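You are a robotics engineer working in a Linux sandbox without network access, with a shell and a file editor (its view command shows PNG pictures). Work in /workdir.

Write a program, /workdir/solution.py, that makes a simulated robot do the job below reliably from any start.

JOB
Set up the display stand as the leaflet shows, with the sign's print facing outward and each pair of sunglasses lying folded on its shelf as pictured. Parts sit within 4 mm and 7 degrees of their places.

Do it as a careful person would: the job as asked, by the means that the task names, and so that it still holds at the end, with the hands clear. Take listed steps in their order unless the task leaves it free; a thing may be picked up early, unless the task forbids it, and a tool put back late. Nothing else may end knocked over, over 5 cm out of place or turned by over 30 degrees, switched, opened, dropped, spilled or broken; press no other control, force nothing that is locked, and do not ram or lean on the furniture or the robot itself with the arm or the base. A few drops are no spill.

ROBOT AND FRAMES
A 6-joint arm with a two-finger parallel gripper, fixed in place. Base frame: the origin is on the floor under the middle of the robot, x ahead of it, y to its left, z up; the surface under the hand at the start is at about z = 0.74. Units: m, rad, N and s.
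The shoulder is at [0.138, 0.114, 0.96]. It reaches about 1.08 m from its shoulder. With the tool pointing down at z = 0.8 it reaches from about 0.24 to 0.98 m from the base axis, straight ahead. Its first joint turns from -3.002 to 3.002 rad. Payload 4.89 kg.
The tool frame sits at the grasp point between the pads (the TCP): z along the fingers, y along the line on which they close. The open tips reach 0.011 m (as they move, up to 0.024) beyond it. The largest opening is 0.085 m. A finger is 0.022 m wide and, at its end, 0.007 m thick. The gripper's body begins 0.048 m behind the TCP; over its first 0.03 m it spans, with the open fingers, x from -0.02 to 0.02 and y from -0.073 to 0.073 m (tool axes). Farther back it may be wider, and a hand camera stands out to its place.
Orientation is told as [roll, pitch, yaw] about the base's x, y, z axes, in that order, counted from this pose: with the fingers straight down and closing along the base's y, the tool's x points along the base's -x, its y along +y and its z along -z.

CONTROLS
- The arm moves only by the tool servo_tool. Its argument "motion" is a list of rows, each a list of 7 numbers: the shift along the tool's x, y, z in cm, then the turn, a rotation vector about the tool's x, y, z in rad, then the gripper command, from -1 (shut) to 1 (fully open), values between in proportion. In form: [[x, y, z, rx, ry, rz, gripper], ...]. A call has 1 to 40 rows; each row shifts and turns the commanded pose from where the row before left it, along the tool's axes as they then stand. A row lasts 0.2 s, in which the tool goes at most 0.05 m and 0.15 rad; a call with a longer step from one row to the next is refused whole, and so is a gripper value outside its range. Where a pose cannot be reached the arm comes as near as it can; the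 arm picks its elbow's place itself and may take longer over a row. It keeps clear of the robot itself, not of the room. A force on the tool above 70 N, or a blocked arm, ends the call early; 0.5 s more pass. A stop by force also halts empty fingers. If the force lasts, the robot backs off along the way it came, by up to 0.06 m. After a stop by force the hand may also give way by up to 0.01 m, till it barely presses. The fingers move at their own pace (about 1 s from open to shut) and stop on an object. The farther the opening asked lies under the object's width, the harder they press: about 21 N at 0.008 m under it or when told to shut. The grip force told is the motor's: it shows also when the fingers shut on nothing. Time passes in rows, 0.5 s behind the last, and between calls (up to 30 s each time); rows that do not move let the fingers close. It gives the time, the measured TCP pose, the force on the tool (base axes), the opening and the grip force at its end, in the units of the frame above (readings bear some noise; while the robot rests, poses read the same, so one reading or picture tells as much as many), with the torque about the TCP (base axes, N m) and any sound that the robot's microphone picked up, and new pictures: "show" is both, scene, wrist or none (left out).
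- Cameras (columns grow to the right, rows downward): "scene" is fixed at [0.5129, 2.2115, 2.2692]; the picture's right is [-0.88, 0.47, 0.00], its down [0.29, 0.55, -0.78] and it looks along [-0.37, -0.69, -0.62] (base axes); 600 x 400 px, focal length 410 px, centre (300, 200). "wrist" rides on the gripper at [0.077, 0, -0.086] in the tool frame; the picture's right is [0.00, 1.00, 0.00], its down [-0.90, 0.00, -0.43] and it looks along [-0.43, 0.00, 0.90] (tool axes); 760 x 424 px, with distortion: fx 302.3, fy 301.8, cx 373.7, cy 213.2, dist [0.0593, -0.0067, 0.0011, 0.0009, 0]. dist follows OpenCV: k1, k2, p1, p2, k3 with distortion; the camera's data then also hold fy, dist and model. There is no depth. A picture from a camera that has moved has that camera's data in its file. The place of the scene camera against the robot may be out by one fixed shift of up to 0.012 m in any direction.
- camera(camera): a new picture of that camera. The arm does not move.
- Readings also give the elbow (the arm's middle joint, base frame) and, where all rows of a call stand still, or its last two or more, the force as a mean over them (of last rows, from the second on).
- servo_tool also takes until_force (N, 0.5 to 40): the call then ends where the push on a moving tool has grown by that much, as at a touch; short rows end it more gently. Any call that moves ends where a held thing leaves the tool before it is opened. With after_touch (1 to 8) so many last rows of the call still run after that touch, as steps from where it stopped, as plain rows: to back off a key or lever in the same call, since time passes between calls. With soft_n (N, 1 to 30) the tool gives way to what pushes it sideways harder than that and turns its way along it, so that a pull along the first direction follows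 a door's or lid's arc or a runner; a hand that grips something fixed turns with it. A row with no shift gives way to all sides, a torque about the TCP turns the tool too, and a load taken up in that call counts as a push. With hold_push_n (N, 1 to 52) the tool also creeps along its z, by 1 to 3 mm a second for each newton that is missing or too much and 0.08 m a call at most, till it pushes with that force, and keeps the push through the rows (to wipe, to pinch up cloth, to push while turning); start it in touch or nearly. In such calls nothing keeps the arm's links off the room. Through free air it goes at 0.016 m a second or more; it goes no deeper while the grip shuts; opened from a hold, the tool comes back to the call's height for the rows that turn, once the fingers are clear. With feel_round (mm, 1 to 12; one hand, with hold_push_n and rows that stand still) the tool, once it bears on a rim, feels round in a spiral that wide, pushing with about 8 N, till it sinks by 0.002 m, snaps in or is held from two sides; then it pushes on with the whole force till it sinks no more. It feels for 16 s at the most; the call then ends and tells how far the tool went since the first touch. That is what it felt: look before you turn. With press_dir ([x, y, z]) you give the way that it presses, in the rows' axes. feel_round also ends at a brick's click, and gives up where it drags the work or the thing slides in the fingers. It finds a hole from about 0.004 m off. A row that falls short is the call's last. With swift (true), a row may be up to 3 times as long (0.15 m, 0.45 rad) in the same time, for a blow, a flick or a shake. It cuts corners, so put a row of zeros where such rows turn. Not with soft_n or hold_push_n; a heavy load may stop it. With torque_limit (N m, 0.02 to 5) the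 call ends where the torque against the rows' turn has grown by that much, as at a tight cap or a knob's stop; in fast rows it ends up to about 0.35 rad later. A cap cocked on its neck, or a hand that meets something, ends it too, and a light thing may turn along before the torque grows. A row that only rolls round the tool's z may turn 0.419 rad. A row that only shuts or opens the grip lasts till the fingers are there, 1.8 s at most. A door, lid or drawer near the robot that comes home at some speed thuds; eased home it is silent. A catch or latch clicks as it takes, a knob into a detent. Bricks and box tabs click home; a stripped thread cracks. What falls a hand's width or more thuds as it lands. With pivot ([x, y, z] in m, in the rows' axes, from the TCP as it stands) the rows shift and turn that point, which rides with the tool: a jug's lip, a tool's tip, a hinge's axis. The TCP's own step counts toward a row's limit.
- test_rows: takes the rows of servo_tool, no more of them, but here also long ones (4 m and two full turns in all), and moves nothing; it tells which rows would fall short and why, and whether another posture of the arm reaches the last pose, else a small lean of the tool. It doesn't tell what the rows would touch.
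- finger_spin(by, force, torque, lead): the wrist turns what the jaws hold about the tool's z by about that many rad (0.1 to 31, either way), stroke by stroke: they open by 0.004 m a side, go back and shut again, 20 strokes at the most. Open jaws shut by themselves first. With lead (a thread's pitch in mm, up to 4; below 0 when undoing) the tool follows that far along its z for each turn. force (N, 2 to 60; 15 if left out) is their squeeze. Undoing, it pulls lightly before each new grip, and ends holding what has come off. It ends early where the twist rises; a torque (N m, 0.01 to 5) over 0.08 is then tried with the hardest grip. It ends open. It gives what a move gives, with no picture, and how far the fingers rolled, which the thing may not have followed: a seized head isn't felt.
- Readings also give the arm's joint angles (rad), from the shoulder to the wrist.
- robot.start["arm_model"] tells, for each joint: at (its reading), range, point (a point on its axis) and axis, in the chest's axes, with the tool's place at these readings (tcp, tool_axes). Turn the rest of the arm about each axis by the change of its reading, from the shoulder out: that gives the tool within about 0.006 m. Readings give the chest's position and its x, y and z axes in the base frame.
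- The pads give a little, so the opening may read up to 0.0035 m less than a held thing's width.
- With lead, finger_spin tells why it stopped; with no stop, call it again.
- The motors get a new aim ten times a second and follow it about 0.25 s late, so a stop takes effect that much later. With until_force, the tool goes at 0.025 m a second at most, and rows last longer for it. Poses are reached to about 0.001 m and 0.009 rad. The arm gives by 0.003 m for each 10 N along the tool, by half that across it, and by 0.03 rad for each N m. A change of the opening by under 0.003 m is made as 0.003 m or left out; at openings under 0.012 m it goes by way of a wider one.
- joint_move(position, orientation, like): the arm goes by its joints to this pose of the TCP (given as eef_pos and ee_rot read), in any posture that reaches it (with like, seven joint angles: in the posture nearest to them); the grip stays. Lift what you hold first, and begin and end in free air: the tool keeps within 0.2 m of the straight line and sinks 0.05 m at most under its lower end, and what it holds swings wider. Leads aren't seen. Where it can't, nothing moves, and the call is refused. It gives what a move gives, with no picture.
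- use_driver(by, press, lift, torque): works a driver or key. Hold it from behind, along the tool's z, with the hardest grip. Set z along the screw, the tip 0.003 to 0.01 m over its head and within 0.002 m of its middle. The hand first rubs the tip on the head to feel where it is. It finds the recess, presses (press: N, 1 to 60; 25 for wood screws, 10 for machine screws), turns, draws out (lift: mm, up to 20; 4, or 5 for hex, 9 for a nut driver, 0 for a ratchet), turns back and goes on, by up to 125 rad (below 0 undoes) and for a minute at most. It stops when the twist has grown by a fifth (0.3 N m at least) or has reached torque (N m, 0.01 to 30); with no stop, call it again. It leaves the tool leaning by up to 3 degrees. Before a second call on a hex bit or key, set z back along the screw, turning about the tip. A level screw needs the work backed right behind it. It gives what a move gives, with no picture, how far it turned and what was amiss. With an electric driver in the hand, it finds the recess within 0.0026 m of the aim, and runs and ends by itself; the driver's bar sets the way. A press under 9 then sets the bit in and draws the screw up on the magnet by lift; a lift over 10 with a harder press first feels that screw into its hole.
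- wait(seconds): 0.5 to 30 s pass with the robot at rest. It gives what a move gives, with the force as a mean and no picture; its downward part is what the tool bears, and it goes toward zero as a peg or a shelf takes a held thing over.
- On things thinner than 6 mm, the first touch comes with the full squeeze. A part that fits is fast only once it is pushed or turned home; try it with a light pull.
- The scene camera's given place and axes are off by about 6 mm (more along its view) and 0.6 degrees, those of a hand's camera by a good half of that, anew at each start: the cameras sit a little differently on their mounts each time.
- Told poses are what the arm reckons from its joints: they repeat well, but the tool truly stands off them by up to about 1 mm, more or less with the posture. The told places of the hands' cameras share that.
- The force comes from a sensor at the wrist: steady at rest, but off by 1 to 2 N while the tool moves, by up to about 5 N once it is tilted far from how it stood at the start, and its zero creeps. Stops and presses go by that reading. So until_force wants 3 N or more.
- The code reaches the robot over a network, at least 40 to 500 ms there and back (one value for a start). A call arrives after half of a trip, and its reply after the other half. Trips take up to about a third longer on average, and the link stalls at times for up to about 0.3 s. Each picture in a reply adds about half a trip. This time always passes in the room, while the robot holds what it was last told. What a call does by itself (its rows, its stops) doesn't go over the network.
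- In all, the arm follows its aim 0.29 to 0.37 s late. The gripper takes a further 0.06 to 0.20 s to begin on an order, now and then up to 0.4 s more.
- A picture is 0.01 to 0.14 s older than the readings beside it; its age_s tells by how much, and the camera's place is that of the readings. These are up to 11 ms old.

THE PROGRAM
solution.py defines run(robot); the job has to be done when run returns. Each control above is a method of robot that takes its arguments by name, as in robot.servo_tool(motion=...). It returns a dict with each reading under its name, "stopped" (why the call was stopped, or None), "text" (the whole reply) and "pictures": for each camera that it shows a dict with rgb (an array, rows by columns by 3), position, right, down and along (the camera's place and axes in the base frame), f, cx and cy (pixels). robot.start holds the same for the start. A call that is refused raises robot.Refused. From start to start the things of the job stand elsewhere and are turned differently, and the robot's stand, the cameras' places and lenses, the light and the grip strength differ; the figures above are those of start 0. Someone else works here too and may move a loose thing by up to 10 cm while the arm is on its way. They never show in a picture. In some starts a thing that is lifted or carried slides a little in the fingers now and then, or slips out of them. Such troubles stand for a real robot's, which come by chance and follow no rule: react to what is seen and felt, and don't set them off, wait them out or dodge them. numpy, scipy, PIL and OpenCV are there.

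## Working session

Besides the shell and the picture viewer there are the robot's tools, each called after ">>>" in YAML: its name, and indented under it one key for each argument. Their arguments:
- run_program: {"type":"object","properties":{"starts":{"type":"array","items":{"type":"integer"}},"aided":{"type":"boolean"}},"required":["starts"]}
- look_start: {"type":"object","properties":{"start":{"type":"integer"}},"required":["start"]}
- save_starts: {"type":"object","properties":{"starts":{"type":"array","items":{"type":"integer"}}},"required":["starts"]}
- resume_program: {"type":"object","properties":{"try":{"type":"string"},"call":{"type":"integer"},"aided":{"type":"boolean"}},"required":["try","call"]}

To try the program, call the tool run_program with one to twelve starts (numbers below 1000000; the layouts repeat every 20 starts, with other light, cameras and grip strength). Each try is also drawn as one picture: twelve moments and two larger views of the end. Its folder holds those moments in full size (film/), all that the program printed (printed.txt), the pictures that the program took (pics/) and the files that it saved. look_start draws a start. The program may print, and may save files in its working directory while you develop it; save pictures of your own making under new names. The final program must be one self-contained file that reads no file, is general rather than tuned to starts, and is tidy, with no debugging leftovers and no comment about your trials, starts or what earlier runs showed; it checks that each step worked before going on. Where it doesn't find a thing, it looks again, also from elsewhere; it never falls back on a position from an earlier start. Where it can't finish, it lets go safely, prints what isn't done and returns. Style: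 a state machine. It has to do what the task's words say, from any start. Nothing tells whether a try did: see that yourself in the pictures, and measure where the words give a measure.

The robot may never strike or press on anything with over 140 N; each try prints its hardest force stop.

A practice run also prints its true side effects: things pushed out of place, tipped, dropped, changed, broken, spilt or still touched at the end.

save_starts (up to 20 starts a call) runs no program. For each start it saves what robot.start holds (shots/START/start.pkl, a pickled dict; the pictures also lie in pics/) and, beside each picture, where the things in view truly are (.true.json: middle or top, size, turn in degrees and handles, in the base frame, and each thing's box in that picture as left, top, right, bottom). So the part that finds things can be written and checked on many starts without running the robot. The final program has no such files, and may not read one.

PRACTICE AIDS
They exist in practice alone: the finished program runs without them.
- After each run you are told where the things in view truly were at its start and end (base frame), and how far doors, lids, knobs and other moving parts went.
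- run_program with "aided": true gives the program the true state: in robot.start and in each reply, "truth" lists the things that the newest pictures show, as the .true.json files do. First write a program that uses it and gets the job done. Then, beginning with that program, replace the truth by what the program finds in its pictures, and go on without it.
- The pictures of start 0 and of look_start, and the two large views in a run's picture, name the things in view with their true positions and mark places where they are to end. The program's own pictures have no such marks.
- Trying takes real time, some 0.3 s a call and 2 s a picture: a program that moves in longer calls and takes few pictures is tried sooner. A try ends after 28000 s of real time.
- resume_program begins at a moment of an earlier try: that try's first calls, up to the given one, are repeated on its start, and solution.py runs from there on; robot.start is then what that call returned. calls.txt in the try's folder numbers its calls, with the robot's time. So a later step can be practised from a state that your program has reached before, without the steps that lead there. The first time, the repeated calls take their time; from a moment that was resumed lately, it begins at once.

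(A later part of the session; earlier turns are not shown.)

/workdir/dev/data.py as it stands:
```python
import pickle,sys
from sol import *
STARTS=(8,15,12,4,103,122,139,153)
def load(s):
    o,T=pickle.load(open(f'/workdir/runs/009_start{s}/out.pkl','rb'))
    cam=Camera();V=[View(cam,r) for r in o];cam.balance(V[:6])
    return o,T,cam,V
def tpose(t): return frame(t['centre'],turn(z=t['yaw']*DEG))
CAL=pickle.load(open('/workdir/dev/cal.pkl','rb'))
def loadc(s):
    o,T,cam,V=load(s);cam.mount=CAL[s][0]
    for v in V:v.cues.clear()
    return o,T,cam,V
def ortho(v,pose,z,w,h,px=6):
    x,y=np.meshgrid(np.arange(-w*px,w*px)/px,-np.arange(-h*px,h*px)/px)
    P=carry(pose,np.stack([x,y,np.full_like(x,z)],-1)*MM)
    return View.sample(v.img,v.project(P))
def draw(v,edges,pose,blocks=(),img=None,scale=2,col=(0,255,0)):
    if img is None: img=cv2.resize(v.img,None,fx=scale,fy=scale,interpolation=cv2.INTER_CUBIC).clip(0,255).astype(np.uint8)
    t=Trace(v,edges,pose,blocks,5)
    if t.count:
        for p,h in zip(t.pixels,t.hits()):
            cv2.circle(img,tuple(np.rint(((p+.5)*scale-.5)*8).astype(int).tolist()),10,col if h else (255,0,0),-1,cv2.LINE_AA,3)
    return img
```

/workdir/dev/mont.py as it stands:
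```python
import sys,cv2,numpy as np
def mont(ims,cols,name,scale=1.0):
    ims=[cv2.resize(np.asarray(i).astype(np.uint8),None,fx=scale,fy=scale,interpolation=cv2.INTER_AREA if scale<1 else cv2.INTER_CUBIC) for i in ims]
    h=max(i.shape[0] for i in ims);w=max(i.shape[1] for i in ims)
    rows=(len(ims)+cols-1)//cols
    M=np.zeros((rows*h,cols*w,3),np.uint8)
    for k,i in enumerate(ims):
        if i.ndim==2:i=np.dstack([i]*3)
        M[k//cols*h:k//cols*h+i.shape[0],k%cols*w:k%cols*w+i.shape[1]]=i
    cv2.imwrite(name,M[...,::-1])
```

>>> run_program:
  starts: [200,201,202,203,204,205,206,207,208,209,210,211]

```text
start 200: the program ran to its end; ended at 554 s after 163 calls; force stops 0; side effects: none; picture: runs/055_start200/film.png
truly, at the start (base frame, m): walnut display base middle [0.514, -0.316, 0.754], turned 52.0 degrees; short brass post middle [0.736, -0.004, 0.77], turned -136.0 degrees; white display shelf middle [0.645, -0.09, 0.756], turned -136.0 degrees; yellow sunglasses middle [0.393, -0.578, 0.763], turned -131.0 degrees; medium brass post middle [0.793, -0.064, 0.787], turned -136.0 degrees; white display shelf middle [0.702, -0.151, 0.756], turned -136.0 degrees; teal sunglasses middle [0.332, -0.523, 0.765], turned -131.0 degrees; tall brass post middle [0.85, -0.125, 0.805], turned -136.0 degrees; white display shelf middle [0.76, -0.211, 0.756], turned -136.0 degrees; pink sunglasses middle [0.269, -0.468, 0.763], turned -131.0 degrees; black name sign middle [0.251, -0.615, 0.776], turned 139.0 degrees; post tray middle [0.724, -0.13, 0.751], turned -136.0 degrees
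truly, at the end (base frame, m): walnut display base middle [0.513, -0.314, 0.754], turned 52.0 degrees; short brass post middle [0.518, -0.388, 0.773], turned -128.0 degrees; white display shelf middle [0.645, -0.09, 0.756], turned -136.0 degrees; yellow sunglasses middle [0.393, -0.578, 0.763], turned -131.0 degrees; medium brass post middle [0.544, -0.267, 0.79], turned -128.0 degrees; white display shelf middle [0.702, -0.15, 0.756], turned -136.0 degrees; tall brass post middle [0.433, -0.322, 0.808], turned -128.0 degrees; white display shelf middle [0.76, -0.211, 0.756], turned -136.0 degrees; pink sunglasses middle [0.269, -0.468, 0.763], turned -131.0 degrees; black name sign middle [0.251, -0.615, 0.776], turned 139.0 degrees; post tray middle [0.724, -0.13, 0.751], turned -136.0 degrees
truly, parts that move: pink sunglasses outer arm turns from 0 (shut) to 86 (open) degrees: 0.7 at the start, 0.7 to 0.7 on the way, 0.7 at the end; teal sunglasses outer arm turns from 0 (shut) to 86 (open) degrees: -0 at the start, -0 to -0 on the way, -0 at the end; yellow sunglasses outer arm turns from 0 (shut) to 86 (open) degrees: 0.7 at the start, 0.7 to 0.7 on the way, 0.7 at the end; pink sunglasses inner arm turns from 0 (shut) to 86 (open) degrees: -0 at the start, -0 to -0 on the way, -0 at the end; teal sunglasses inner arm turns from 0 (shut) to 86 (open) degrees: -0 at the start, -0 to -0 on the way, -0 at the end; brown sample box right lid wing turns from 90 (shut) to 0 (open) degrees: 0 at the start, 0 to 0 on the way, 0 at the end; brown sample box right side turns from 90 (shut) to 0 (open) degrees: 0 at the start, 0 to 0 on the way, 0 at the end; yellow sunglasses inner arm turns from 0 (shut) to 86 (open) degrees: -0 at the start, -0 to -0 on the way, -0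 at the end
Not done: sign, shelf for the short post, shelf for the medium post, shelf for the tall post, yellow sunglasses, teal sunglasses, pink sunglasses

start 201: the program ran to its end; ended at 640 s after 252 calls; force stops 0; side effects: none; picture: runs/055_start201/film.png
truly, at the start (base frame, m): walnut display base middle [0.521, -0.223, 0.754], turned 126.0 degrees; short brass post middle [0.734, 0.069, 0.77], turned -134.0 degrees; white display shelf middle [0.647, -0.02, 0.756], turned -134.0 degrees; yellow sunglasses middle [0.363, -0.536, 0.763], turned -145.0 degrees; medium brass post middle [0.794, 0.011, 0.787], turned -134.0 degrees; white display shelf middle [0.707, -0.078, 0.756], turned -134.0 degrees; teal sunglasses middle [0.317, -0.469, 0.765], turned -145.0 degrees; tall brass post middle [0.853, -0.046, 0.805], turned -134.0 degrees; white display shelf middle [0.766, -0.136, 0.756], turned -134.0 degrees; pink sunglasses middle [0.268, -0.4, 0.763], turned -145.0 degrees; black name sign middle [0.216, -0.538, 0.776], turned 125.0 degrees; yellow sunglasses inner arm middle [0.372, -0.543, 0.752], turned to -0.0 degrees (shut 0.0, open 86.0); teal sunglasses inner arm middle [0.328, -0.473, 0.752], turned to -0.0 degrees (shut 0.0, open 86.0); teal sunglasses outer arm middle [0.316, -0.481, 0.748], turned to -0.0 degrees (shut 0.0, open 86.0); sample tray middle [0.292, -0.486, 0.749], turned -145.0 degrees; pink sunglasses inner arm middle [0.277, -0.406, 0.752], turned to -0.0 degrees (shut 0.0, open 86.0)
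truly, at the end (base frame, m): walnut display base middle [0.521, -0.223, 0.754], turned 126.0 degrees; white display shelf middle [0.594, -0.239, 0.794], turned 126.0 degrees; yellow sunglasses middle [0.598, -0.236, 0.82], turned 126.0 degrees; white display shelf middle [0.484, -0.18, 0.829], turned 126.0 degrees; teal sunglasses middle [0.486, -0.177, 0.857], turned 126.0 degrees; tall brass post middle [0.507, -0.303, 0.808], turned -144.0 degrees; white display shelf middle [0.507, -0.303, 0.864], turned 126.0 degrees; pink sunglasses middle [0.51, -0.3, 0.89], turned 126.0 degrees; black name sign middle [0.532, -0.133, 0.779], turned 126.0 degrees; teal sunglasses inner arm middle [0.482, -0.189, 0.844], turned to -0.0 degrees (shut 0.0, open 86.0); pink sunglasses inner arm middle [0.503, -0.309, 0.879], turned to -0.0 degrees (shut 0.0, open 86.0); teal sunglasses outer arm middle [0.474, -0.176, 0.84], turned to -0.0 degrees (shut 0.0, open 86.0); pink sunglasses outer arm middle [0.5, -0.303, 0.875], turned to 0.7 degrees (shut 0.0, open 86.0); yellow sunglasses inner arm middle [0.591, -0.245, 0.809], turned to -0.0 degrees (shut 0.0, open 86.0); post tray middle [0.727, -0.057, 0.751], turned -134.0 degrees; display leaflet middle [0.693, -0.513, 0.873], turned -137.0 degrees
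truly, parts that move: yellow sunglasses inner arm turns from 0 (shut) to 86 (open) degrees: -0 at the start, -0 to 0.2 on the way, -0 at the end; teal sunglasses inner arm turns from 0 (shut) to 86 (open) degrees: -0 at the start, -0 to 0.3 on the way, -0 at the end; teal sunglasses outer arm turns from 0 (shut) to 86 (open) degrees: -0 at the start, -0 to 0.3 on the way, -0 at the end; pink sunglasses inner arm turns from 0 (shut) to 86 (open) degrees: -0 at the start, -0 to 0.1 on the way, -0 at the end; pink sunglasses outer arm turns from 0 (shut) to 86 (open) degrees: 0.7 at the start, 0.7 to 0.7 on the way, 0.7 at the end; yellow sunglasses outer arm turns from 0 (shut) to 86 (open) degrees: 0.7 at the start, 0.6 to 1.3 on the way, 0.7 at the end

start 202: the program did not end by itself; ended at 60 s after 27 calls; force stops 0; side effects: none; picture: runs/055_start202/film.png
truly, at the start (base frame, m): walnut display base middle [0.503, -0.185, 0.754], turned 14.0 degrees; white display shelf middle [0.631, 0.042, 0.756], turned -157.0 degrees; yellow sunglasses middle [0.376, -0.458, 0.763], turned -134.0 degrees; medium brass post middle [0.788, 0.068, 0.787], turned -135.0 degrees; white display shelf middle [0.699, -0.021, 0.756], turned -135.0 degrees; teal sunglasses middle [0.318, -0.4, 0.765], turned -134.0 degrees; tall brass post middle [0.846, 0.009, 0.805], turned -135.0 degrees; white display shelf middle [0.758, -0.079, 0.756], turned -135.0 degrees; pink sunglasses middle [0.258, -0.342, 0.763], turned -134.0 degrees; black name sign middle [0.232, -0.487, 0.776], turned 136.0 degrees; pink sunglasses inner arm middle [0.267, -0.346, 0.752], turned to -0.0 degrees (shut 0.0, open 86.0); pink sunglasses outer arm middle [0.262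, -0.351, 0.748], turned to 0.7 degrees (shut 0.0, open 86.0); teal sunglasses inner arm middle [0.33, -0.402, 0.752], turned to -0.0 degrees (shut 0.0, open 86.0); teal sunglasses outer arm middle [0.319, -0.412, 0.748], turned to -0.0 degrees (shut 0.0, open 86.0); sample tray middle [0.297, -0.421, 0.749], turned -134.0 degrees; yellow sunglasses inner arm middle [0.386, -0.462, 0.752], turned to -0.0 degrees (shut 0.0, open 86.0)
truly, at the end (base frame, m): walnut display base middle [0.503, -0.185, 0.754], turned 14.0 degrees; white display shelf middle [0.631, 0.042, 0.756], turned -157.0 degrees; yellow sunglasses middle [0.376, -0.458, 0.763], turned -134.0 degrees; medium brass post middle [0.788, 0.068, 0.787], turned -135.0 degrees; white display shelf middle [0.699, -0.021, 0.756], turned -135.0 degrees; teal sunglasses middle [0.318, -0.4, 0.765], turned -134.0 degrees; tall brass post middle [0.846, 0.009, 0.805], turned -135.0 degrees; white display shelf middle [0.758, -0.079, 0.756], turned -135.0 degrees; pink sunglasses middle [0.258, -0.342, 0.763], turned -134.0 degrees; black name sign middle [0.232, -0.487, 0.776], turned 136.0 degrees; display leaflet middle [0.698, -0.418, 0.873], turned -144.0 degrees; pink sunglasses inner arm middle [0.267, -0.346, 0.752], turned to -0.0 degrees (shut 0.0, open 86.0); pink sunglasses outer arm middle [0.262, -0.351, 0.748], turned to 0.7 degrees (shut 0.0, open 86.0); post tray middle [0.721, 0.001, 0.751], turned -135.0 degrees; yellow sunglasses outer arm middle [0.381, -0.467, 0.748], turned to 0.7 degrees (shut 0.0, open 86.0); sample tray middle [0.297, -0.421, 0.749], turned -134.0 degrees
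truly, parts that move: pink sunglasses inner arm turns from 0 (shut) to 86 (open) degrees: -0 at the start, -0 to -0 on the way, -0 at the end; pink sunglasses outer arm turns from 0 (shut) to 86 (open) degrees: 0.7 at the start, 0.7 to 0.7 on the way, 0.7 at the end; teal sunglasses inner arm turns from 0 (shut) to 86 (open) degrees: -0 at the start, -0 to -0 on the way, -0 at the end; teal sunglasses outer arm turns from 0 (shut) to 86 (open) degrees: -0 at the start, -0 to -0 on the way, -0 at the end; yellow sunglasses inner arm turns from 0 (shut) to 86 (open) degrees: -0 at the start, -0 to -0 on the way, -0 at the end; yellow sunglasses outer arm turns from 0 (shut) to 86 (open) degrees: 0.7 at the start, 0.7 to 0.7 on the way, 0.7 at the end; brown sample box right lid wing turns from 90 (shut) to 0 (open) degrees: 0 at the start, 0 to 0 on the way, 0 at the end; brown sample box right side turns from 90 (shut) to 0 (open) degrees: 0 at the start, 0 to 0 on the way, 0 at the end

start 203: the simulator could not run this start; take another

start 204: the program ran to its end; ended at 700 s after 270 calls; force stops 0; side effects: none; picture: runs/055_start204/film.png
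truly, at the start (base frame, m): walnut display base middle [0.496, -0.254, 0.754], turned 121.0 degrees; short brass post middle [0.694, 0.091, 0.77], turned -135.0 degrees; white display shelf middle [0.574, -0.024, 0.756], turned 53.0 degrees; yellow sunglasses middle [0.339, -0.478, 0.763], turned -144.0 degrees; medium brass post middle [0.752, 0.033, 0.787], turned -135.0 degrees; white display shelf middle [0.664, -0.056, 0.756], turned -135.0 degrees; teal sunglasses middle [0.292, -0.412, 0.765], turned -144.0 degrees; tall brass post middle [0.811, -0.026, 0.805], turned -135.0 degrees; white display shelf middle [0.723, -0.115, 0.756], turned -135.0 degrees; pink sunglasses middle [0.242, -0.344, 0.763], turned -144.0 degrees; black name sign middle [0.193, -0.483, 0.776], turned 126.0 degrees; display leaflet middle [0.719, -0.447, 0.873], turned -136.0 degrees; yellow sunglasses outer arm middle [0.343, -0.488, 0.748], turned to 0.7 degrees (shut 0.0, open 86.0); sample tray middle [0.267, -0.429, 0.749], turned -144.0 degrees
truly, at the end (base frame, m): walnut display base middle [0.496, -0.252, 0.754], turned 121.0 degrees; white display shelf middle [0.475, -0.33, 0.864], turned -58.0 degrees; yellow sunglasses middle [0.572, -0.272, 0.82], turned 121.0 degrees; white display shelf middle [0.568, -0.275, 0.794], turned 121.0 degrees; teal sunglasses middle [0.469, -0.205, 0.857], turned 121.0 degrees; tall brass post middle [0.475, -0.33, 0.808], turned -149.0 degrees; white display shelf middle [0.464, -0.206, 0.829], turned 121.0 degrees; pink sunglasses middle [0.479, -0.329, 0.89], turned 122.0 degrees; black name sign middle [0.515, -0.164, 0.779], turned 121.0 degrees; teal sunglasses inner arm middle [0.464, -0.217, 0.844], turned to -0.0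 degrees (shut 0.0, open 86.0); teal sunglasses outer arm middle [0.457, -0.204, 0.84], turned to -0.0 degrees (shut 0.0, open 86.0); pink sunglasses inner arm middle [0.473, -0.337, 0.879], turned to -0.0 degrees (shut 0.0, open 86.0); pink sunglasses outer arm middle [0.47, -0.331, 0.875], turned to 0.7 degrees (shut 0.0, open 86.0); yellow sunglasses inner arm middle [0.565, -0.28, 0.809], turned to -0.0 degrees (shut 0.0, open 86.0); display leaflet middle [0.719, -0.447, 0.873], turned -136.0 degrees; post tray middle [0.685, -0.035, 0.751], turned -135.0 degrees
truly, parts that move: yellow sunglasses outer arm turns from 0 (shut) to 86 (open) degrees: 0.7 at the start, 0.2 to 1.2 on the way, 0.7 at the end; pink sunglasses inner arm turns from 0 (shut) to 86 (open) degrees: -0 at the start, -0 to 0.1 on the way, -0 at the end; pink sunglasses outer arm turns from 0 (shut) to 86 (open) degrees: 0.7 at the start, 0.7 to 0.7 on the way, 0.7 at the end; teal sunglasses outer arm turns from 0 (shut) to 86 (open) degrees: -0 at the start, -0 to 0.3 on the way, -0 at the end; yellow sunglasses inner arm turns from 0 (shut) to 86 (open) degrees: -0 at the start, -0 to 0.2 on the way, -0 at the end; teal sunglasses inner arm turns from 0 (shut) to 86 (open) degrees: -0 at the start, -0 to 0.3 on the way, -0 at the end

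start 205: the program ran to its end; ended at 565 s after 231 calls; force stops 0; side effects: none; picture: runs/055_start205/film.png
truly, at the start (base frame, m): walnut display base middle [0.491, -0.245, 0.754], turned -67.0 degrees; white display shelf middle [0.605, 0.003, 0.756], turned -135.0 degrees; yellow sunglasses middle [0.34, -0.492, 0.763], turned -145.0 degrees; medium brass post middle [0.752, 0.033, 0.787], turned -135.0 degrees; white display shelf middle [0.689, -0.044, 0.756], turned -129.0 degrees; teal sunglasses middle [0.294, -0.423, 0.765], turned -146.0 degrees; tall brass post middle [0.811, -0.026, 0.805], turned -135.0 degrees; white display shelf middle [0.723, -0.115, 0.756], turned -135.0 degrees; pink sunglasses middle [0.246, -0.354, 0.763], turned -145.0 degrees; black name sign middle [0.193, -0.492, 0.776], turned 124.0 degrees; pink sunglasses inner arm middle [0.255, -0.361, 0.752], turned to -0.0 degrees (shut 0.0, open 86.0); teal sunglasses inner arm middle [0.306, -0.428, 0.752], turned to -0.0 degrees (shut 0.0, open 86.0); teal sunglasses outer arm middle [0.293, -0.436, 0.748], turned to -0.0 degrees (shut 0.0, open 86.0); sample tray middle [0.269, -0.44, 0.749], turned -146.0 degrees; yellow sunglasses inner arm middle [0.348, -0.498, 0.752], turned to -0.0 degrees (shut 0.0, open 86.0); yellow sunglasses outer arm middle [0.343, -0.501, 0.748], turned to 0.7 degrees (shut 0.0, open 86.0)
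truly, at the end (base frame, m): walnut display base middle [0.492, -0.245, 0.754], turned -68.0 degrees; white display shelf middle [0.424, -0.212, 0.794], turned 112.0 degrees; yellow sunglasses middle [0.42, -0.214, 0.82], turned -68.0 degrees; white display shelf middle [0.517, -0.295, 0.829], turned 112.0 degrees; teal sunglasses middle [0.512, -0.297, 0.857], turned -67.0 degrees; tall brass post middle [0.524, -0.171, 0.808], turned -158.0 degrees; white display shelf middle [0.524, -0.171, 0.864], turned 112.0 degrees; pink sunglasses middle [0.52, -0.173, 0.89], turned -68.0 degrees; black name sign middle [0.459, -0.33, 0.779], turned -68.0 degrees; pink sunglasses inner arm middle [0.528, -0.166, 0.879], turned to -0.0 degrees (shut 0.0, open 86.0); pink sunglasses outer arm middle [0.53, -0.173, 0.875], turned to 0.7 degrees (shut 0.0, open 86.0); teal sunglasses inner arm middle [0.518, -0.286, 0.844], turned to -0.0 degrees (shut 0.0, open 86.0); teal sunglasses outer arm middle [0.524, -0.301, 0.84], turned to -0.0 degrees (shut 0.0, open 86.0); yellow sunglasses inner arm middle [0.428, -0.207, 0.809], turned to -0.0 degrees (shut 0.0, open 86.0); yellow sunglasses outer arm middle [0.43, -0.213, 0.805], turned to 0.7 degrees (shut 0.0, open 86.0); display leaflet middle [0.721, -0.434, 0.873], turned -133.0 degrees
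truly, parts that move: pink sunglasses inner arm turns from 0 (shut) to 86 (open) degrees: -0 at the start, -0 to -0 on the way, -0 at the end; teal sunglasses inner arm turns from 0 (shut) to 86 (open) degrees: -0 at the start, -0 to 0.4 on the way, -0 at the end; teal sunglasses outer arm turns from 0 (shut) to 86 (open) degrees: -0 at the start, -0 to 3.8 on the way, -0 at the end; yellow sunglasses inner arm turns from 0 (shut) to 86 (open) degrees: -0 at the start, -0 to 0.1 on the way, -0 at the end; yellow sunglasses outer arm turns from 0 (shut) to 86 (open) degrees: 0.7 at the start, 0.6 to 1.2 on the way, 0.7 at the end; pink sunglasses outer arm turns from 0 (shut) to 86 (open) degrees: 0.7 at the start, 0.2 to 1.1 on the way, 0.7 at the end

start 206: the simulator could not run this start; take another

start 207: the program ran to its end; ended at 703 s after 272 calls; force stops 0; side effects: none; picture: runs/055_start207/film.png
truly, at the start (base frame, m): walnut display base middle [0.466, -0.358, 0.754], turned -55.0 degrees; short brass post middle [0.702, -0.042, 0.77], turned -135.0 degrees; white display shelf middle [0.614, -0.13, 0.756], turned -135.0 degrees; medium brass post middle [0.761, -0.101, 0.787], turned -135.0 degrees; white display shelf middle [0.672, -0.189, 0.756], turned -135.0 degrees; teal sunglasses middle [0.286, -0.594, 0.765], turned -141.0 degrees; tall brass post middle [0.819, -0.159, 0.805], turned -135.0 degrees; white display shelf middle [0.731, -0.248, 0.756], turned -135.0 degrees; pink sunglasses middle [0.234, -0.528, 0.763], turned -141.0 degrees; black name sign middle [0.191, -0.67, 0.776], turned 129.0 degrees; post tray middle [0.693, -0.168, 0.751], turned -135.0 degrees
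truly, at the end (base frame, m): walnut display base middle [0.466, -0.358, 0.754], turned -55.0 degrees; white display shelf middle [0.392, -0.341, 0.794], turned 125.0 degrees; yellow sunglasses middle [0.389, -0.345, 0.82], turned -55.0 degrees; white display shelf middle [0.501, -0.401, 0.829], turned 125.0 degrees; teal sunglasses middle [0.498, -0.403, 0.857], turned -55.0 degrees; white display shelf middle [0.481, -0.279, 0.864], turned 125.0 degrees; pink sunglasses middle [0.478, -0.284, 0.89], turned -55.0 degrees; black name sign middle [0.453, -0.448, 0.779], turned -55.0 degrees; pink sunglasses inner arm middle [0.485, -0.275, 0.879], turned to -0.0 degrees (shut 0.0, open 86.0); pink sunglasses outer arm middle [0.488, -0.281, 0.875], turned to 0.7 degrees (shut 0.0, open 86.0); teal sunglasses inner arm middle [0.501, -0.391, 0.844], turned to -0.0 degrees (shut 0.0, open 86.0); teal sunglasses outer arm middle [0.51, -0.404, 0.84], turned to -0.0 degrees (shut 0.0, open 86.0); yellow sunglasses inner arm middle [0.396, -0.336, 0.809], turned to -0.0 degrees (shut 0.0, open 86.0); yellow sunglasses outer arm middle [0.399, -0.342, 0.805], turned to 0.7 degrees (shut 0.0, open 86.0); post tray middle [0.694, -0.168, 0.751], turned -135.0 degrees; display leaflet middle [0.637, -0.651, 0.873], turned -128.0 degrees
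truly, parts that move: pink sunglasses outer arm turns from 0 (shut) to 86 (open) degrees: 0.7 at the start, 0.1 to 1.1 on the way, 0.7 at the end; teal sunglasses outer arm turns from 0 (shut) to 86 (open) degrees: -0 at the start, -0 to 0.3 on the way, -0 at the end; teal sunglasses inner arm turns from 0 (shut) to 86 (open) degrees: -0 at the start, -0 to -0 on the way, -0 at the end; yellow sunglasses outer arm turns from 0 (shut) to 86 (open) degrees: 0.7 at the start, -0 to 1.1 on the way, 0.7 at the end; pink sunglasses inner arm turns from 0 (shut) to 86 (open) degrees: -0 at the start, -0 to 0.1 on the way, -0 at the end; yellow sunglasses inner arm turns from 0 (shut) to 86 (open) degrees: -0 at the start, -0 to 0.1 on the way, -0 at the end

start 208: the simulator could not run this start; take another

start 209: the program ran to its end; ended at 557 s after 229 calls; force stops 0; side effects: none; picture: runs/055_start209/film.png
truly, at the start (base frame, m): walnut display base middle [0.49, -0.245, 0.754], turned -79.0 degrees; short brass post middle [0.688, 0.088, 0.77], turned -136.0 degrees; white display shelf middle [0.599, 0.001, 0.756], turned -136.0 degrees; yellow sunglasses middle [0.346, -0.479, 0.763], turned -137.0 degrees; medium brass post middle [0.747, 0.029, 0.787], turned -136.0 degrees; white display shelf middle [0.657, -0.058, 0.756], turned -136.0 degrees; teal sunglasses middle [0.291, -0.418, 0.765], turned -138.0 degrees; tall brass post middle [0.805, -0.03, 0.805], turned -136.0 degrees; white display shelf middle [0.715, -0.118, 0.756], turned -136.0 degrees; pink sunglasses middle [0.234, -0.357, 0.763], turned -137.0 degrees; black name sign middle [0.2, -0.501, 0.776], turned 132.0 degrees; post tray middle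 [0.679, -0.038, 0.751], turned -136.0 degrees
truly, at the end (base frame, m): walnut display base middle [0.49, -0.245, 0.754], turned -79.0 degrees; white display shelf middle [0.431, -0.199, 0.794], turned 101.0 degrees; yellow sunglasses middle [0.426, -0.2, 0.82], turned -80.0 degrees; white display shelf middle [0.505, -0.299, 0.829], turned 101.0 degrees; teal sunglasses middle [0.5, -0.3, 0.857], turned -79.0 degrees; white display shelf middle [0.537, -0.179, 0.864], turned 101.0 degrees; pink sunglasses middle [0.533, -0.179, 0.89], turned -80.0 degrees; black name sign middle [0.441, -0.321, 0.779], turned -79.0 degrees; pink sunglasses inner arm middle [0.542, -0.174, 0.879], turned to -0.0 degrees (shut 0.0, open 86.0); pink sunglasses outer arm middle [0.543, -0.181, 0.875], turned to 0.7 degrees (shut 0.0, open 86.0); teal sunglasses inner arm middle [0.508, -0.291, 0.844], turned to -0.0 degrees (shut 0.0, open 86.0); teal sunglasses outer arm middle [0.511, -0.306, 0.84], turned to -0.0 degrees (shut 0.0, open 86.0); yellow sunglasses inner arm middle [0.436, -0.195, 0.809], turned to -0.0 degrees (shut 0.0, open 86.0); yellow sunglasses outer arm middle [0.436, -0.201, 0.805], turned to 0.7 degrees (shut 0.0, open 86.0); display leaflet middle [0.706, -0.451, 0.873], turned -126.0 degrees; post tray middle [0.679, -0.038, 0.751], turned -136.0 degrees
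truly, parts that move: yellow sunglasses inner arm turns from 0 (shut) to 86 (open) degrees: -0 at the start, -0 to 0.1 on the way, -0 at the end; teal sunglasses outer arm turns from 0 (shut) to 86 (open) degrees: -0 at the start, -0 to 0.3 on the way, -0 at the end; teal sunglasses inner arm turns from 0 (shut) to 86 (open) degrees: -0 at the start, -0 to 0.3 on the way, -0 at the end; pink sunglasses inner arm turns from 0 (shut) to 86 (open) degrees: -0 at the start, -0 to 0.1 on the way, -0 at the end; pink sunglasses outer arm turns from 0 (shut) to 86 (open) degrees: 0.7 at the start, 0.3 to 1.1 on the way, 0.7 at the end; brown sample box right side turns from 90 (shut) to 0 (open) degrees: 0 at the start, 0 to 0 on the way, 0 at the end; yellow sunglasses outer arm turns from 0 (shut) to 86 (open) degrees: 0.7 at the start, 0.3 to 1.1 on the way, 0.7 at the end

start 210: the program ran to its end; ended at 550 s after 229 calls; force stops 0; side effects: none; picture: runs/055_start210/film.png
truly, at the start (base frame, m): walnut display base middle [0.427, -0.332, 0.754], turned -59.0 degrees; white display shelf middle [0.57, -0.103, 0.756], turned -135.0 degrees; yellow sunglasses middle [0.32, -0.584, 0.763], turned -136.0 degrees; medium brass post middle [0.717, -0.074, 0.787], turned -135.0 degrees; white display shelf middle [0.629, -0.162, 0.756], turned -135.0 degrees; teal sunglasses middle [0.263, -0.525, 0.765], turned -136.0 degrees; tall brass post middle [0.776, -0.132, 0.805], turned -135.0 degrees; white display shelf middle [0.687, -0.221, 0.756], turned -135.0 degrees; pink sunglasses middle [0.204, -0.465, 0.763], turned -136.0 degrees; black name sign middle [0.175, -0.61, 0.776], turned 134.0 degrees; pink sunglasses inner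 arm middle [0.214, -0.47, 0.752], turned to -0.0 degrees (shut 0.0, open 86.0); teal sunglasses inner arm middle [0.275, -0.527, 0.752], turned to -0.0 degrees (shut 0.0, open 86.0); sample tray middle [0.241, -0.546, 0.749], turned -136.0 degrees; teal sunglasses outer arm middle [0.264, -0.537, 0.748], turned to -0.0 degrees (shut 0.0, open 86.0); yellow sunglasses inner arm middle [0.329, -0.589, 0.752], turned to -0.0 degrees (shut 0.0, open 86.0); yellow sunglasses outer arm middle [0.324, -0.593, 0.748], turned to 0.7 degrees (shut 0.0, open 86.0)
truly, at the end (base frame, m): walnut display base middle [0.427, -0.331, 0.754], turned -59.0 degrees; white display shelf middle [0.356, -0.309, 0.794], turned 121.0 degrees; yellow sunglasses middle [0.352, -0.313, 0.82], turned -59.0 degrees; white display shelf middle [0.46, -0.377, 0.829], turned 121.0 degrees; teal sunglasses middle [0.456, -0.379, 0.857], turned -59.0 degrees; tall brass post middle [0.448, -0.254, 0.808], turned -149.0 degrees; white display shelf middle [0.449, -0.254, 0.864], turned 121.0 degrees; pink sunglasses middle [0.445, -0.256, 0.89], turned -59.0 degrees; black name sign middle [0.408, -0.42, 0.779], turned -59.0 degrees; pink sunglasses inner arm middle [0.452, -0.248, 0.879], turned to -0.0 degrees (shut 0.0, open 86.0); pink sunglasses outer arm middle [0.455, -0.254, 0.875], turned to 0.7 degrees (shut 0.0, open 86.0); teal sunglasses inner arm middle [0.461, -0.367, 0.844], turned to -0.0 degrees (shut 0.0, open 86.0); teal sunglasses outer arm middle [0.469, -0.381, 0.84], turned to -0.0 degrees (shut 0.0, open 86.0); yellow sunglasses inner arm middle [0.359, -0.305, 0.809], turned to -0.0 degrees (shut 0.0, open 86.0); yellow sunglasses outer arm middle [0.362, -0.311, 0.805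], turned to 0.7 degrees (shut 0.0, open 86.0); post tray middle [0.65, -0.141, 0.751], turned -135.0 degrees
truly, parts that move: pink sunglasses inner arm turns from 0 (shut) to 86 (open) degrees: -0 at the start, -0 to 0.1 on the way, -0 at the end; teal sunglasses inner arm turns from 0 (shut) to 86 (open) degrees: -0 at the start, -0 to -0 on the way, -0 at the end; teal sunglasses outer arm turns from 0 (shut) to 86 (open) degrees: -0 at the start, -0 to 0.3 on the way, -0 at the end; yellow sunglasses inner arm turns from 0 (shut) to 86 (open) degrees: -0 at the start, -0 to 0.1 on the way, -0 at the end; yellow sunglasses outer arm turns from 0 (shut) to 86 (open) degrees: 0.7 at the start, 0.3 to 1.1 on the way, 0.7 at the end; pink sunglasses outer arm turns from 0 (shut) to 86 (open) degrees: 0.7 at the start, -0 to 1.1 on the way, 0.7 at the end

start 211: the simulator could not run this start; take another
```

```bash
cd /workdir; ls runs | grep 055; ls -la runs/055_start202 runs/055_start203 2>&1 | head -30; cat runs/055_start202/printed.txt; tail -3 runs/055_start202/calls.txt | cut -c1-200; dmesg 2>/dev/null | tail -5; free -m; cat /sys/fs/cgroup/memory.events /sys/fs/cgroup/memory.max /sys/fs/cgroup/memory.peak 2>/dev/null; df -h /workdir /tmp | cat; du -sh /tmp /workdir/runs; ps aux --sort=-rss | head -5 | cut -c1-150
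```

```text
055_start200
055_start201
055_start202
055_start203
055_start204
055_start205
055_start206
055_start207
055_start208
055_start209
055_start210
055_start211
runs/055_start202:
total 1564
drwxr-xr-x   4 agent agent    4096 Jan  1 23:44 .
drwxr-xr-x 136 agent agent    4096 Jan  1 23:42 ..
-rw-r--r--   1 agent agent     554 Jan  1  1970 calls.txt
drwxr-xr-x   2 agent agent    4096 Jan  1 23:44 film
-rw-r--r--   1 agent agent 1478741 Jan  1  1970 film.png
drwxr-xr-x   2 agent agent    4096 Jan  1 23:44 pics
-rw-r--r--   1 agent agent       0 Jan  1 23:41 printed.txt
-rw-r--r--   1 agent agent   97232 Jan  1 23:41 solution.py

runs/055_start203:
total 112
drwxr-xr-x   4 agent agent  4096 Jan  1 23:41 .
drwxr-xr-x 136 agent agent  4096 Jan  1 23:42 ..
drwxr-xr-x   2 agent agent  4096 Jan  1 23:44 .link
drwxr-xr-x   2 agent agent  4096 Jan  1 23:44 pics
-rw-r--r--   1 agent agent     0 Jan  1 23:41 printed.txt
-rw-r--r--   1 agent agent 97232 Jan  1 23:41 solution.py
25 55.2 s servo_tool
26 58.8 s servo_tool
27 59.9 s servo_tool
               total        used        free      shared  buff/cache   available
Mem:            3984         359        3641          13         209        3625
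Swap:              0           0           0
Filesystem      Size  Used Avail Use% Mounted on
/dev/vda        252G   16G   66G  19% /
/dev/vda        252G   16G   66G  19% /
1.4M	/tmp
14G	/workdir/runs
USER       PID %CPU %MEM    VSZ   RSS TTY      STAT START   TIME COMMAND
root         1  0.3  0.3  68104 14940 ?        S<Ll Jan01   3:59 /process_api --firecracker-init --addr 0.0.0.0:2024 --max-ws-buffer-size 32768 --bloc
agent     8442  0.0  0.1   7112  4236 ?        R    00:05   0:00 ps aux --sort=-rss
agent     8425  0.0  0.0   6224  3436 ?        S    00:05   0:00 bash /dev/fd/3du: cannot read directory '/tmp/bash_tool_70da864d-dbb5-4d67-9db9-73400c384933': Permission denied
du: cannot read directory '/tmp/line_io_timeout_responses/own': Permission denied
```

```bash
cd /workdir && ls runs/055_start200/pics | tr '\n' ' ' | cut -c1-2500; echo; sed -n '1,3p' runs/055_start200/calls.txt | cut -c1-300; cat dev/replay.py; cat dev/rec.py
```

```text
000_scene.json 000_scene.png 000_wrist.json 000_wrist.png 003_wrist.json 003_wrist.png 006_wrist.json 006_wrist.png 009_wrist.json 009_wrist.png 011_wrist.json 011_wrist.png 014_wrist.json 014_wrist.png 016_wrist.json 016_wrist.png 019_wrist.json 019_wrist.png 021_wrist.json 021_wrist.png 024_wrist.json 024_wrist.png 027_wrist.json 027_wrist.png 030_wrist.json 030_wrist.png 032_wrist.json 032_wrist.png 035_wrist.json 035_wrist.png 038_wrist.json 038_wrist.png 043_wrist.json 043_wrist.png 045_wrist.json 045_wrist.png 048_wrist.json 048_wrist.png 053_wrist.json 053_wrist.png 056_wrist.json 056_wrist.png 058_wrist.json 058_wrist.png 066_wrist.json 066_wrist.png 070_wrist.json 070_wrist.png 073_wrist.json 073_wrist.png 075_wrist.json 075_wrist.png 080_wrist.json 080_wrist.png 083_wrist.json 083_wrist.png 085_wrist.json 085_wrist.png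 093_wrist.json 093_wrist.png 097_wrist.json 097_wrist.png 099_wrist.json 099_wrist.png 102_wrist.json 102_wrist.png 106_wrist.json 106_wrist.png 109_wrist.json 109_wrist.png 111_wrist.json 111_wrist.png 118_wrist.json 118_wrist.png 123_wrist.json 123_wrist.png 125_wrist.json 125_wrist.png 127_wrist.json 127_wrist.png 130_wrist.json 130_wrist.png 133_wrist.json 133_wrist.png 135_wrist.json 135_wrist.png 137_wrist.json 137_wrist.png 139_wrist.json 139_wrist.png 142_wrist.json 142_wrist.png 144_wrist.json 144_wrist.png 146_wrist.json 146_wrist.png 150_wrist.json 150_wrist.png 152_wrist.json 152_wrist.png 154_wrist.json 154_wrist.png 157_wrist.json 157_wrist.png 160_wrist.json 160_wrist.png 162_wrist.json 162_wrist.png 164_wrist.json 164_wrist.png 166_wrist.json 166_wrist.png 168_wrist.json 168_wrist.png 171_wrist.json 171_wrist.png 173_wrist.json 173_wrist.png 177_wrist.json 177_wrist.png 179_wrist.json 179_wrist.png 181_wrist.json 181_wrist.png 183_wrist.json 183_wrist.png 186_wrist.json 186_wrist.png 188_wrist.json 188_wrist.png 190_wrist.json 190_wrist.png 192_wrist.json 192_wrist.png 194_wrist.json 194_wrist.png 196_wrist.json 196_wrist.png 198_wrist.json 198_wrist.png 

1 2.2 s servo_tool
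2 4.5 s servo_tool
3 5.7 s servo_tool
"""replay.py RUN [call:tag ...]  - replays the recorded replies through the run's own solution (or the current with CUR=1), draws fits"""
import sys,os,pickle,importlib.util,numpy as np,cv2
from mont import mont
class Fake:
    class Refused(Exception): pass
    def __init__(s,start,REC): s.start,s.REC,s.i=start,REC,0
    def __getattr__(s,name):
        def call(**kw):
            if s.i>=len(s.REC): raise StopIteration
            n,k,r=s.REC[s.i]
            if n!=name or ('show' in k)!=('show' in kw): print('DIVERGED at',s.i+1);raise StopIteration
            s.i+=1;return r
        return call
def replay(run,cur=False,upto=10**9):
    path='/workdir/solution.py' if cur else f'/workdir/runs/{run}/solution.py'
    sp=importlib.util.spec_from_file_location('S',path);S=importlib.util.module_from_spec(sp);sp.loader.exec_module(S)
    start,REC=pickle.load(open(f'/workdir/runs/{run}/rec.pkl','rb'))[:2]
    np.set_printoptions(suppress=True)
    fits={};cap=[]
    fp,nt=S.fit_pose,S.note
    def fit_pose(edges,pose,views,leeway,blocks=(),own=(),**kw):
        f=fp(edges,pose,views,leeway,blocks,own,**kw);f.args=(edges,pose,list(views),leeway,list(blocks)+[b.at(f.pose) for b in own],kw);return f
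    def note(tag,part,fit=None,*a,**kw):
        nt(tag,part,fit,*a,**kw)
        if fit is not None and hasattr(fit,'args'): cap.append((len(S.REC),tag.strip(),part,fit))
    S.fit_pose,S.note=fit_pose,note
    job=S.Job(S.Tap(Fake(start,REC[:upto])))
    try: job.run()
    except StopIteration: pass
    S.fit_pose=fp
    return S,job,cap
def overlay(S,edges,pose,v,blocks,scale=2,img=None):
    if img is None: img=cv2.resize(v.img,None,fx=scale,fy=scale,interpolation=cv2.INTER_CUBIC).clip(0,255).astype(np.uint8)
    t=S.Trace(v,edges,pose,blocks,5)
    if t.count:
        for p,h in zip(t.pixels,t.hits()):
            cv2.circle(img,tuple(np.rint(((p+.5)*scale-.5)*8).astype(int).tolist()),12,(0,255,0) if h else (255,0,0),-1,cv2.LINE_AA,3)
    return img
if __name__=='__main__':
    want=[a.split(':') for a in sys.argv[2:]]
    S,job,cap=replay(sys.argv[1],os.environ.get('CUR'),max([int(w[0]) for w in want]) if want else 10**9)
    if not want: print('\n'.join(S.LOG))
    ims=[];sc=float(os.environ.get('SC',1.25))
    for n,tag in want:
        for c in cap:
            if c[0]==int(n) and c[1]==tag:
                e,p,views,l,b,kw=c[3].args
                im=overlay(S,e,c[3].pose,views[-1],b,sc)
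                if os.environ.get("CROP"): x0,x1,y0,y1=(220,540,0,424) if os.environ["CROP"]=="1" else map(int,os.environ["CROP"].split(","));im=im[int(y0*sc):int(y1*sc),int(x0*sc):int(x1*sc)].copy()
                cv2.putText(im,f'{n} {tag} q{c[3].quality:.2f}',(5,20),0,.6,(255,0,0),2);ims.append(im)
    if ims: mont(ims,int(os.environ.get('COLS',2)),'/workdir/dev/a.png')
import pickle,sys,glob
from data import *
from mont import mont
def loadrec(name):
    start,REC=pickle.load(open(f'/workdir/runs/{name}/rec.pkl','rb'))[:2]
    return start,{i+1:r for i,r in enumerate(REC)}
def pic(R,i): return R[i][2]['pictures']['wrist']['rgb']
if __name__=='__main__':
    start,R=loadrec(sys.argv[1])
    ids=[int(a) for a in sys.argv[4:]]
    ims=[]
    for i in ids:
        while 'wrist' not in (R[i][2].get('pictures') or {}): i-=1
        im=pic(R,i).copy()
        if sys.argv[2]=='c': im=im[100:424,230:530].copy()
        cv2.putText(im,str(i),(5,20),0,.6,(255,0,0),2);ims.append(im)
    mont(ims,int(sys.argv[3]),'/workdir/dev/a.png',1.6 if sys.argv[2]=='c' else float(sys.argv[2]))
```

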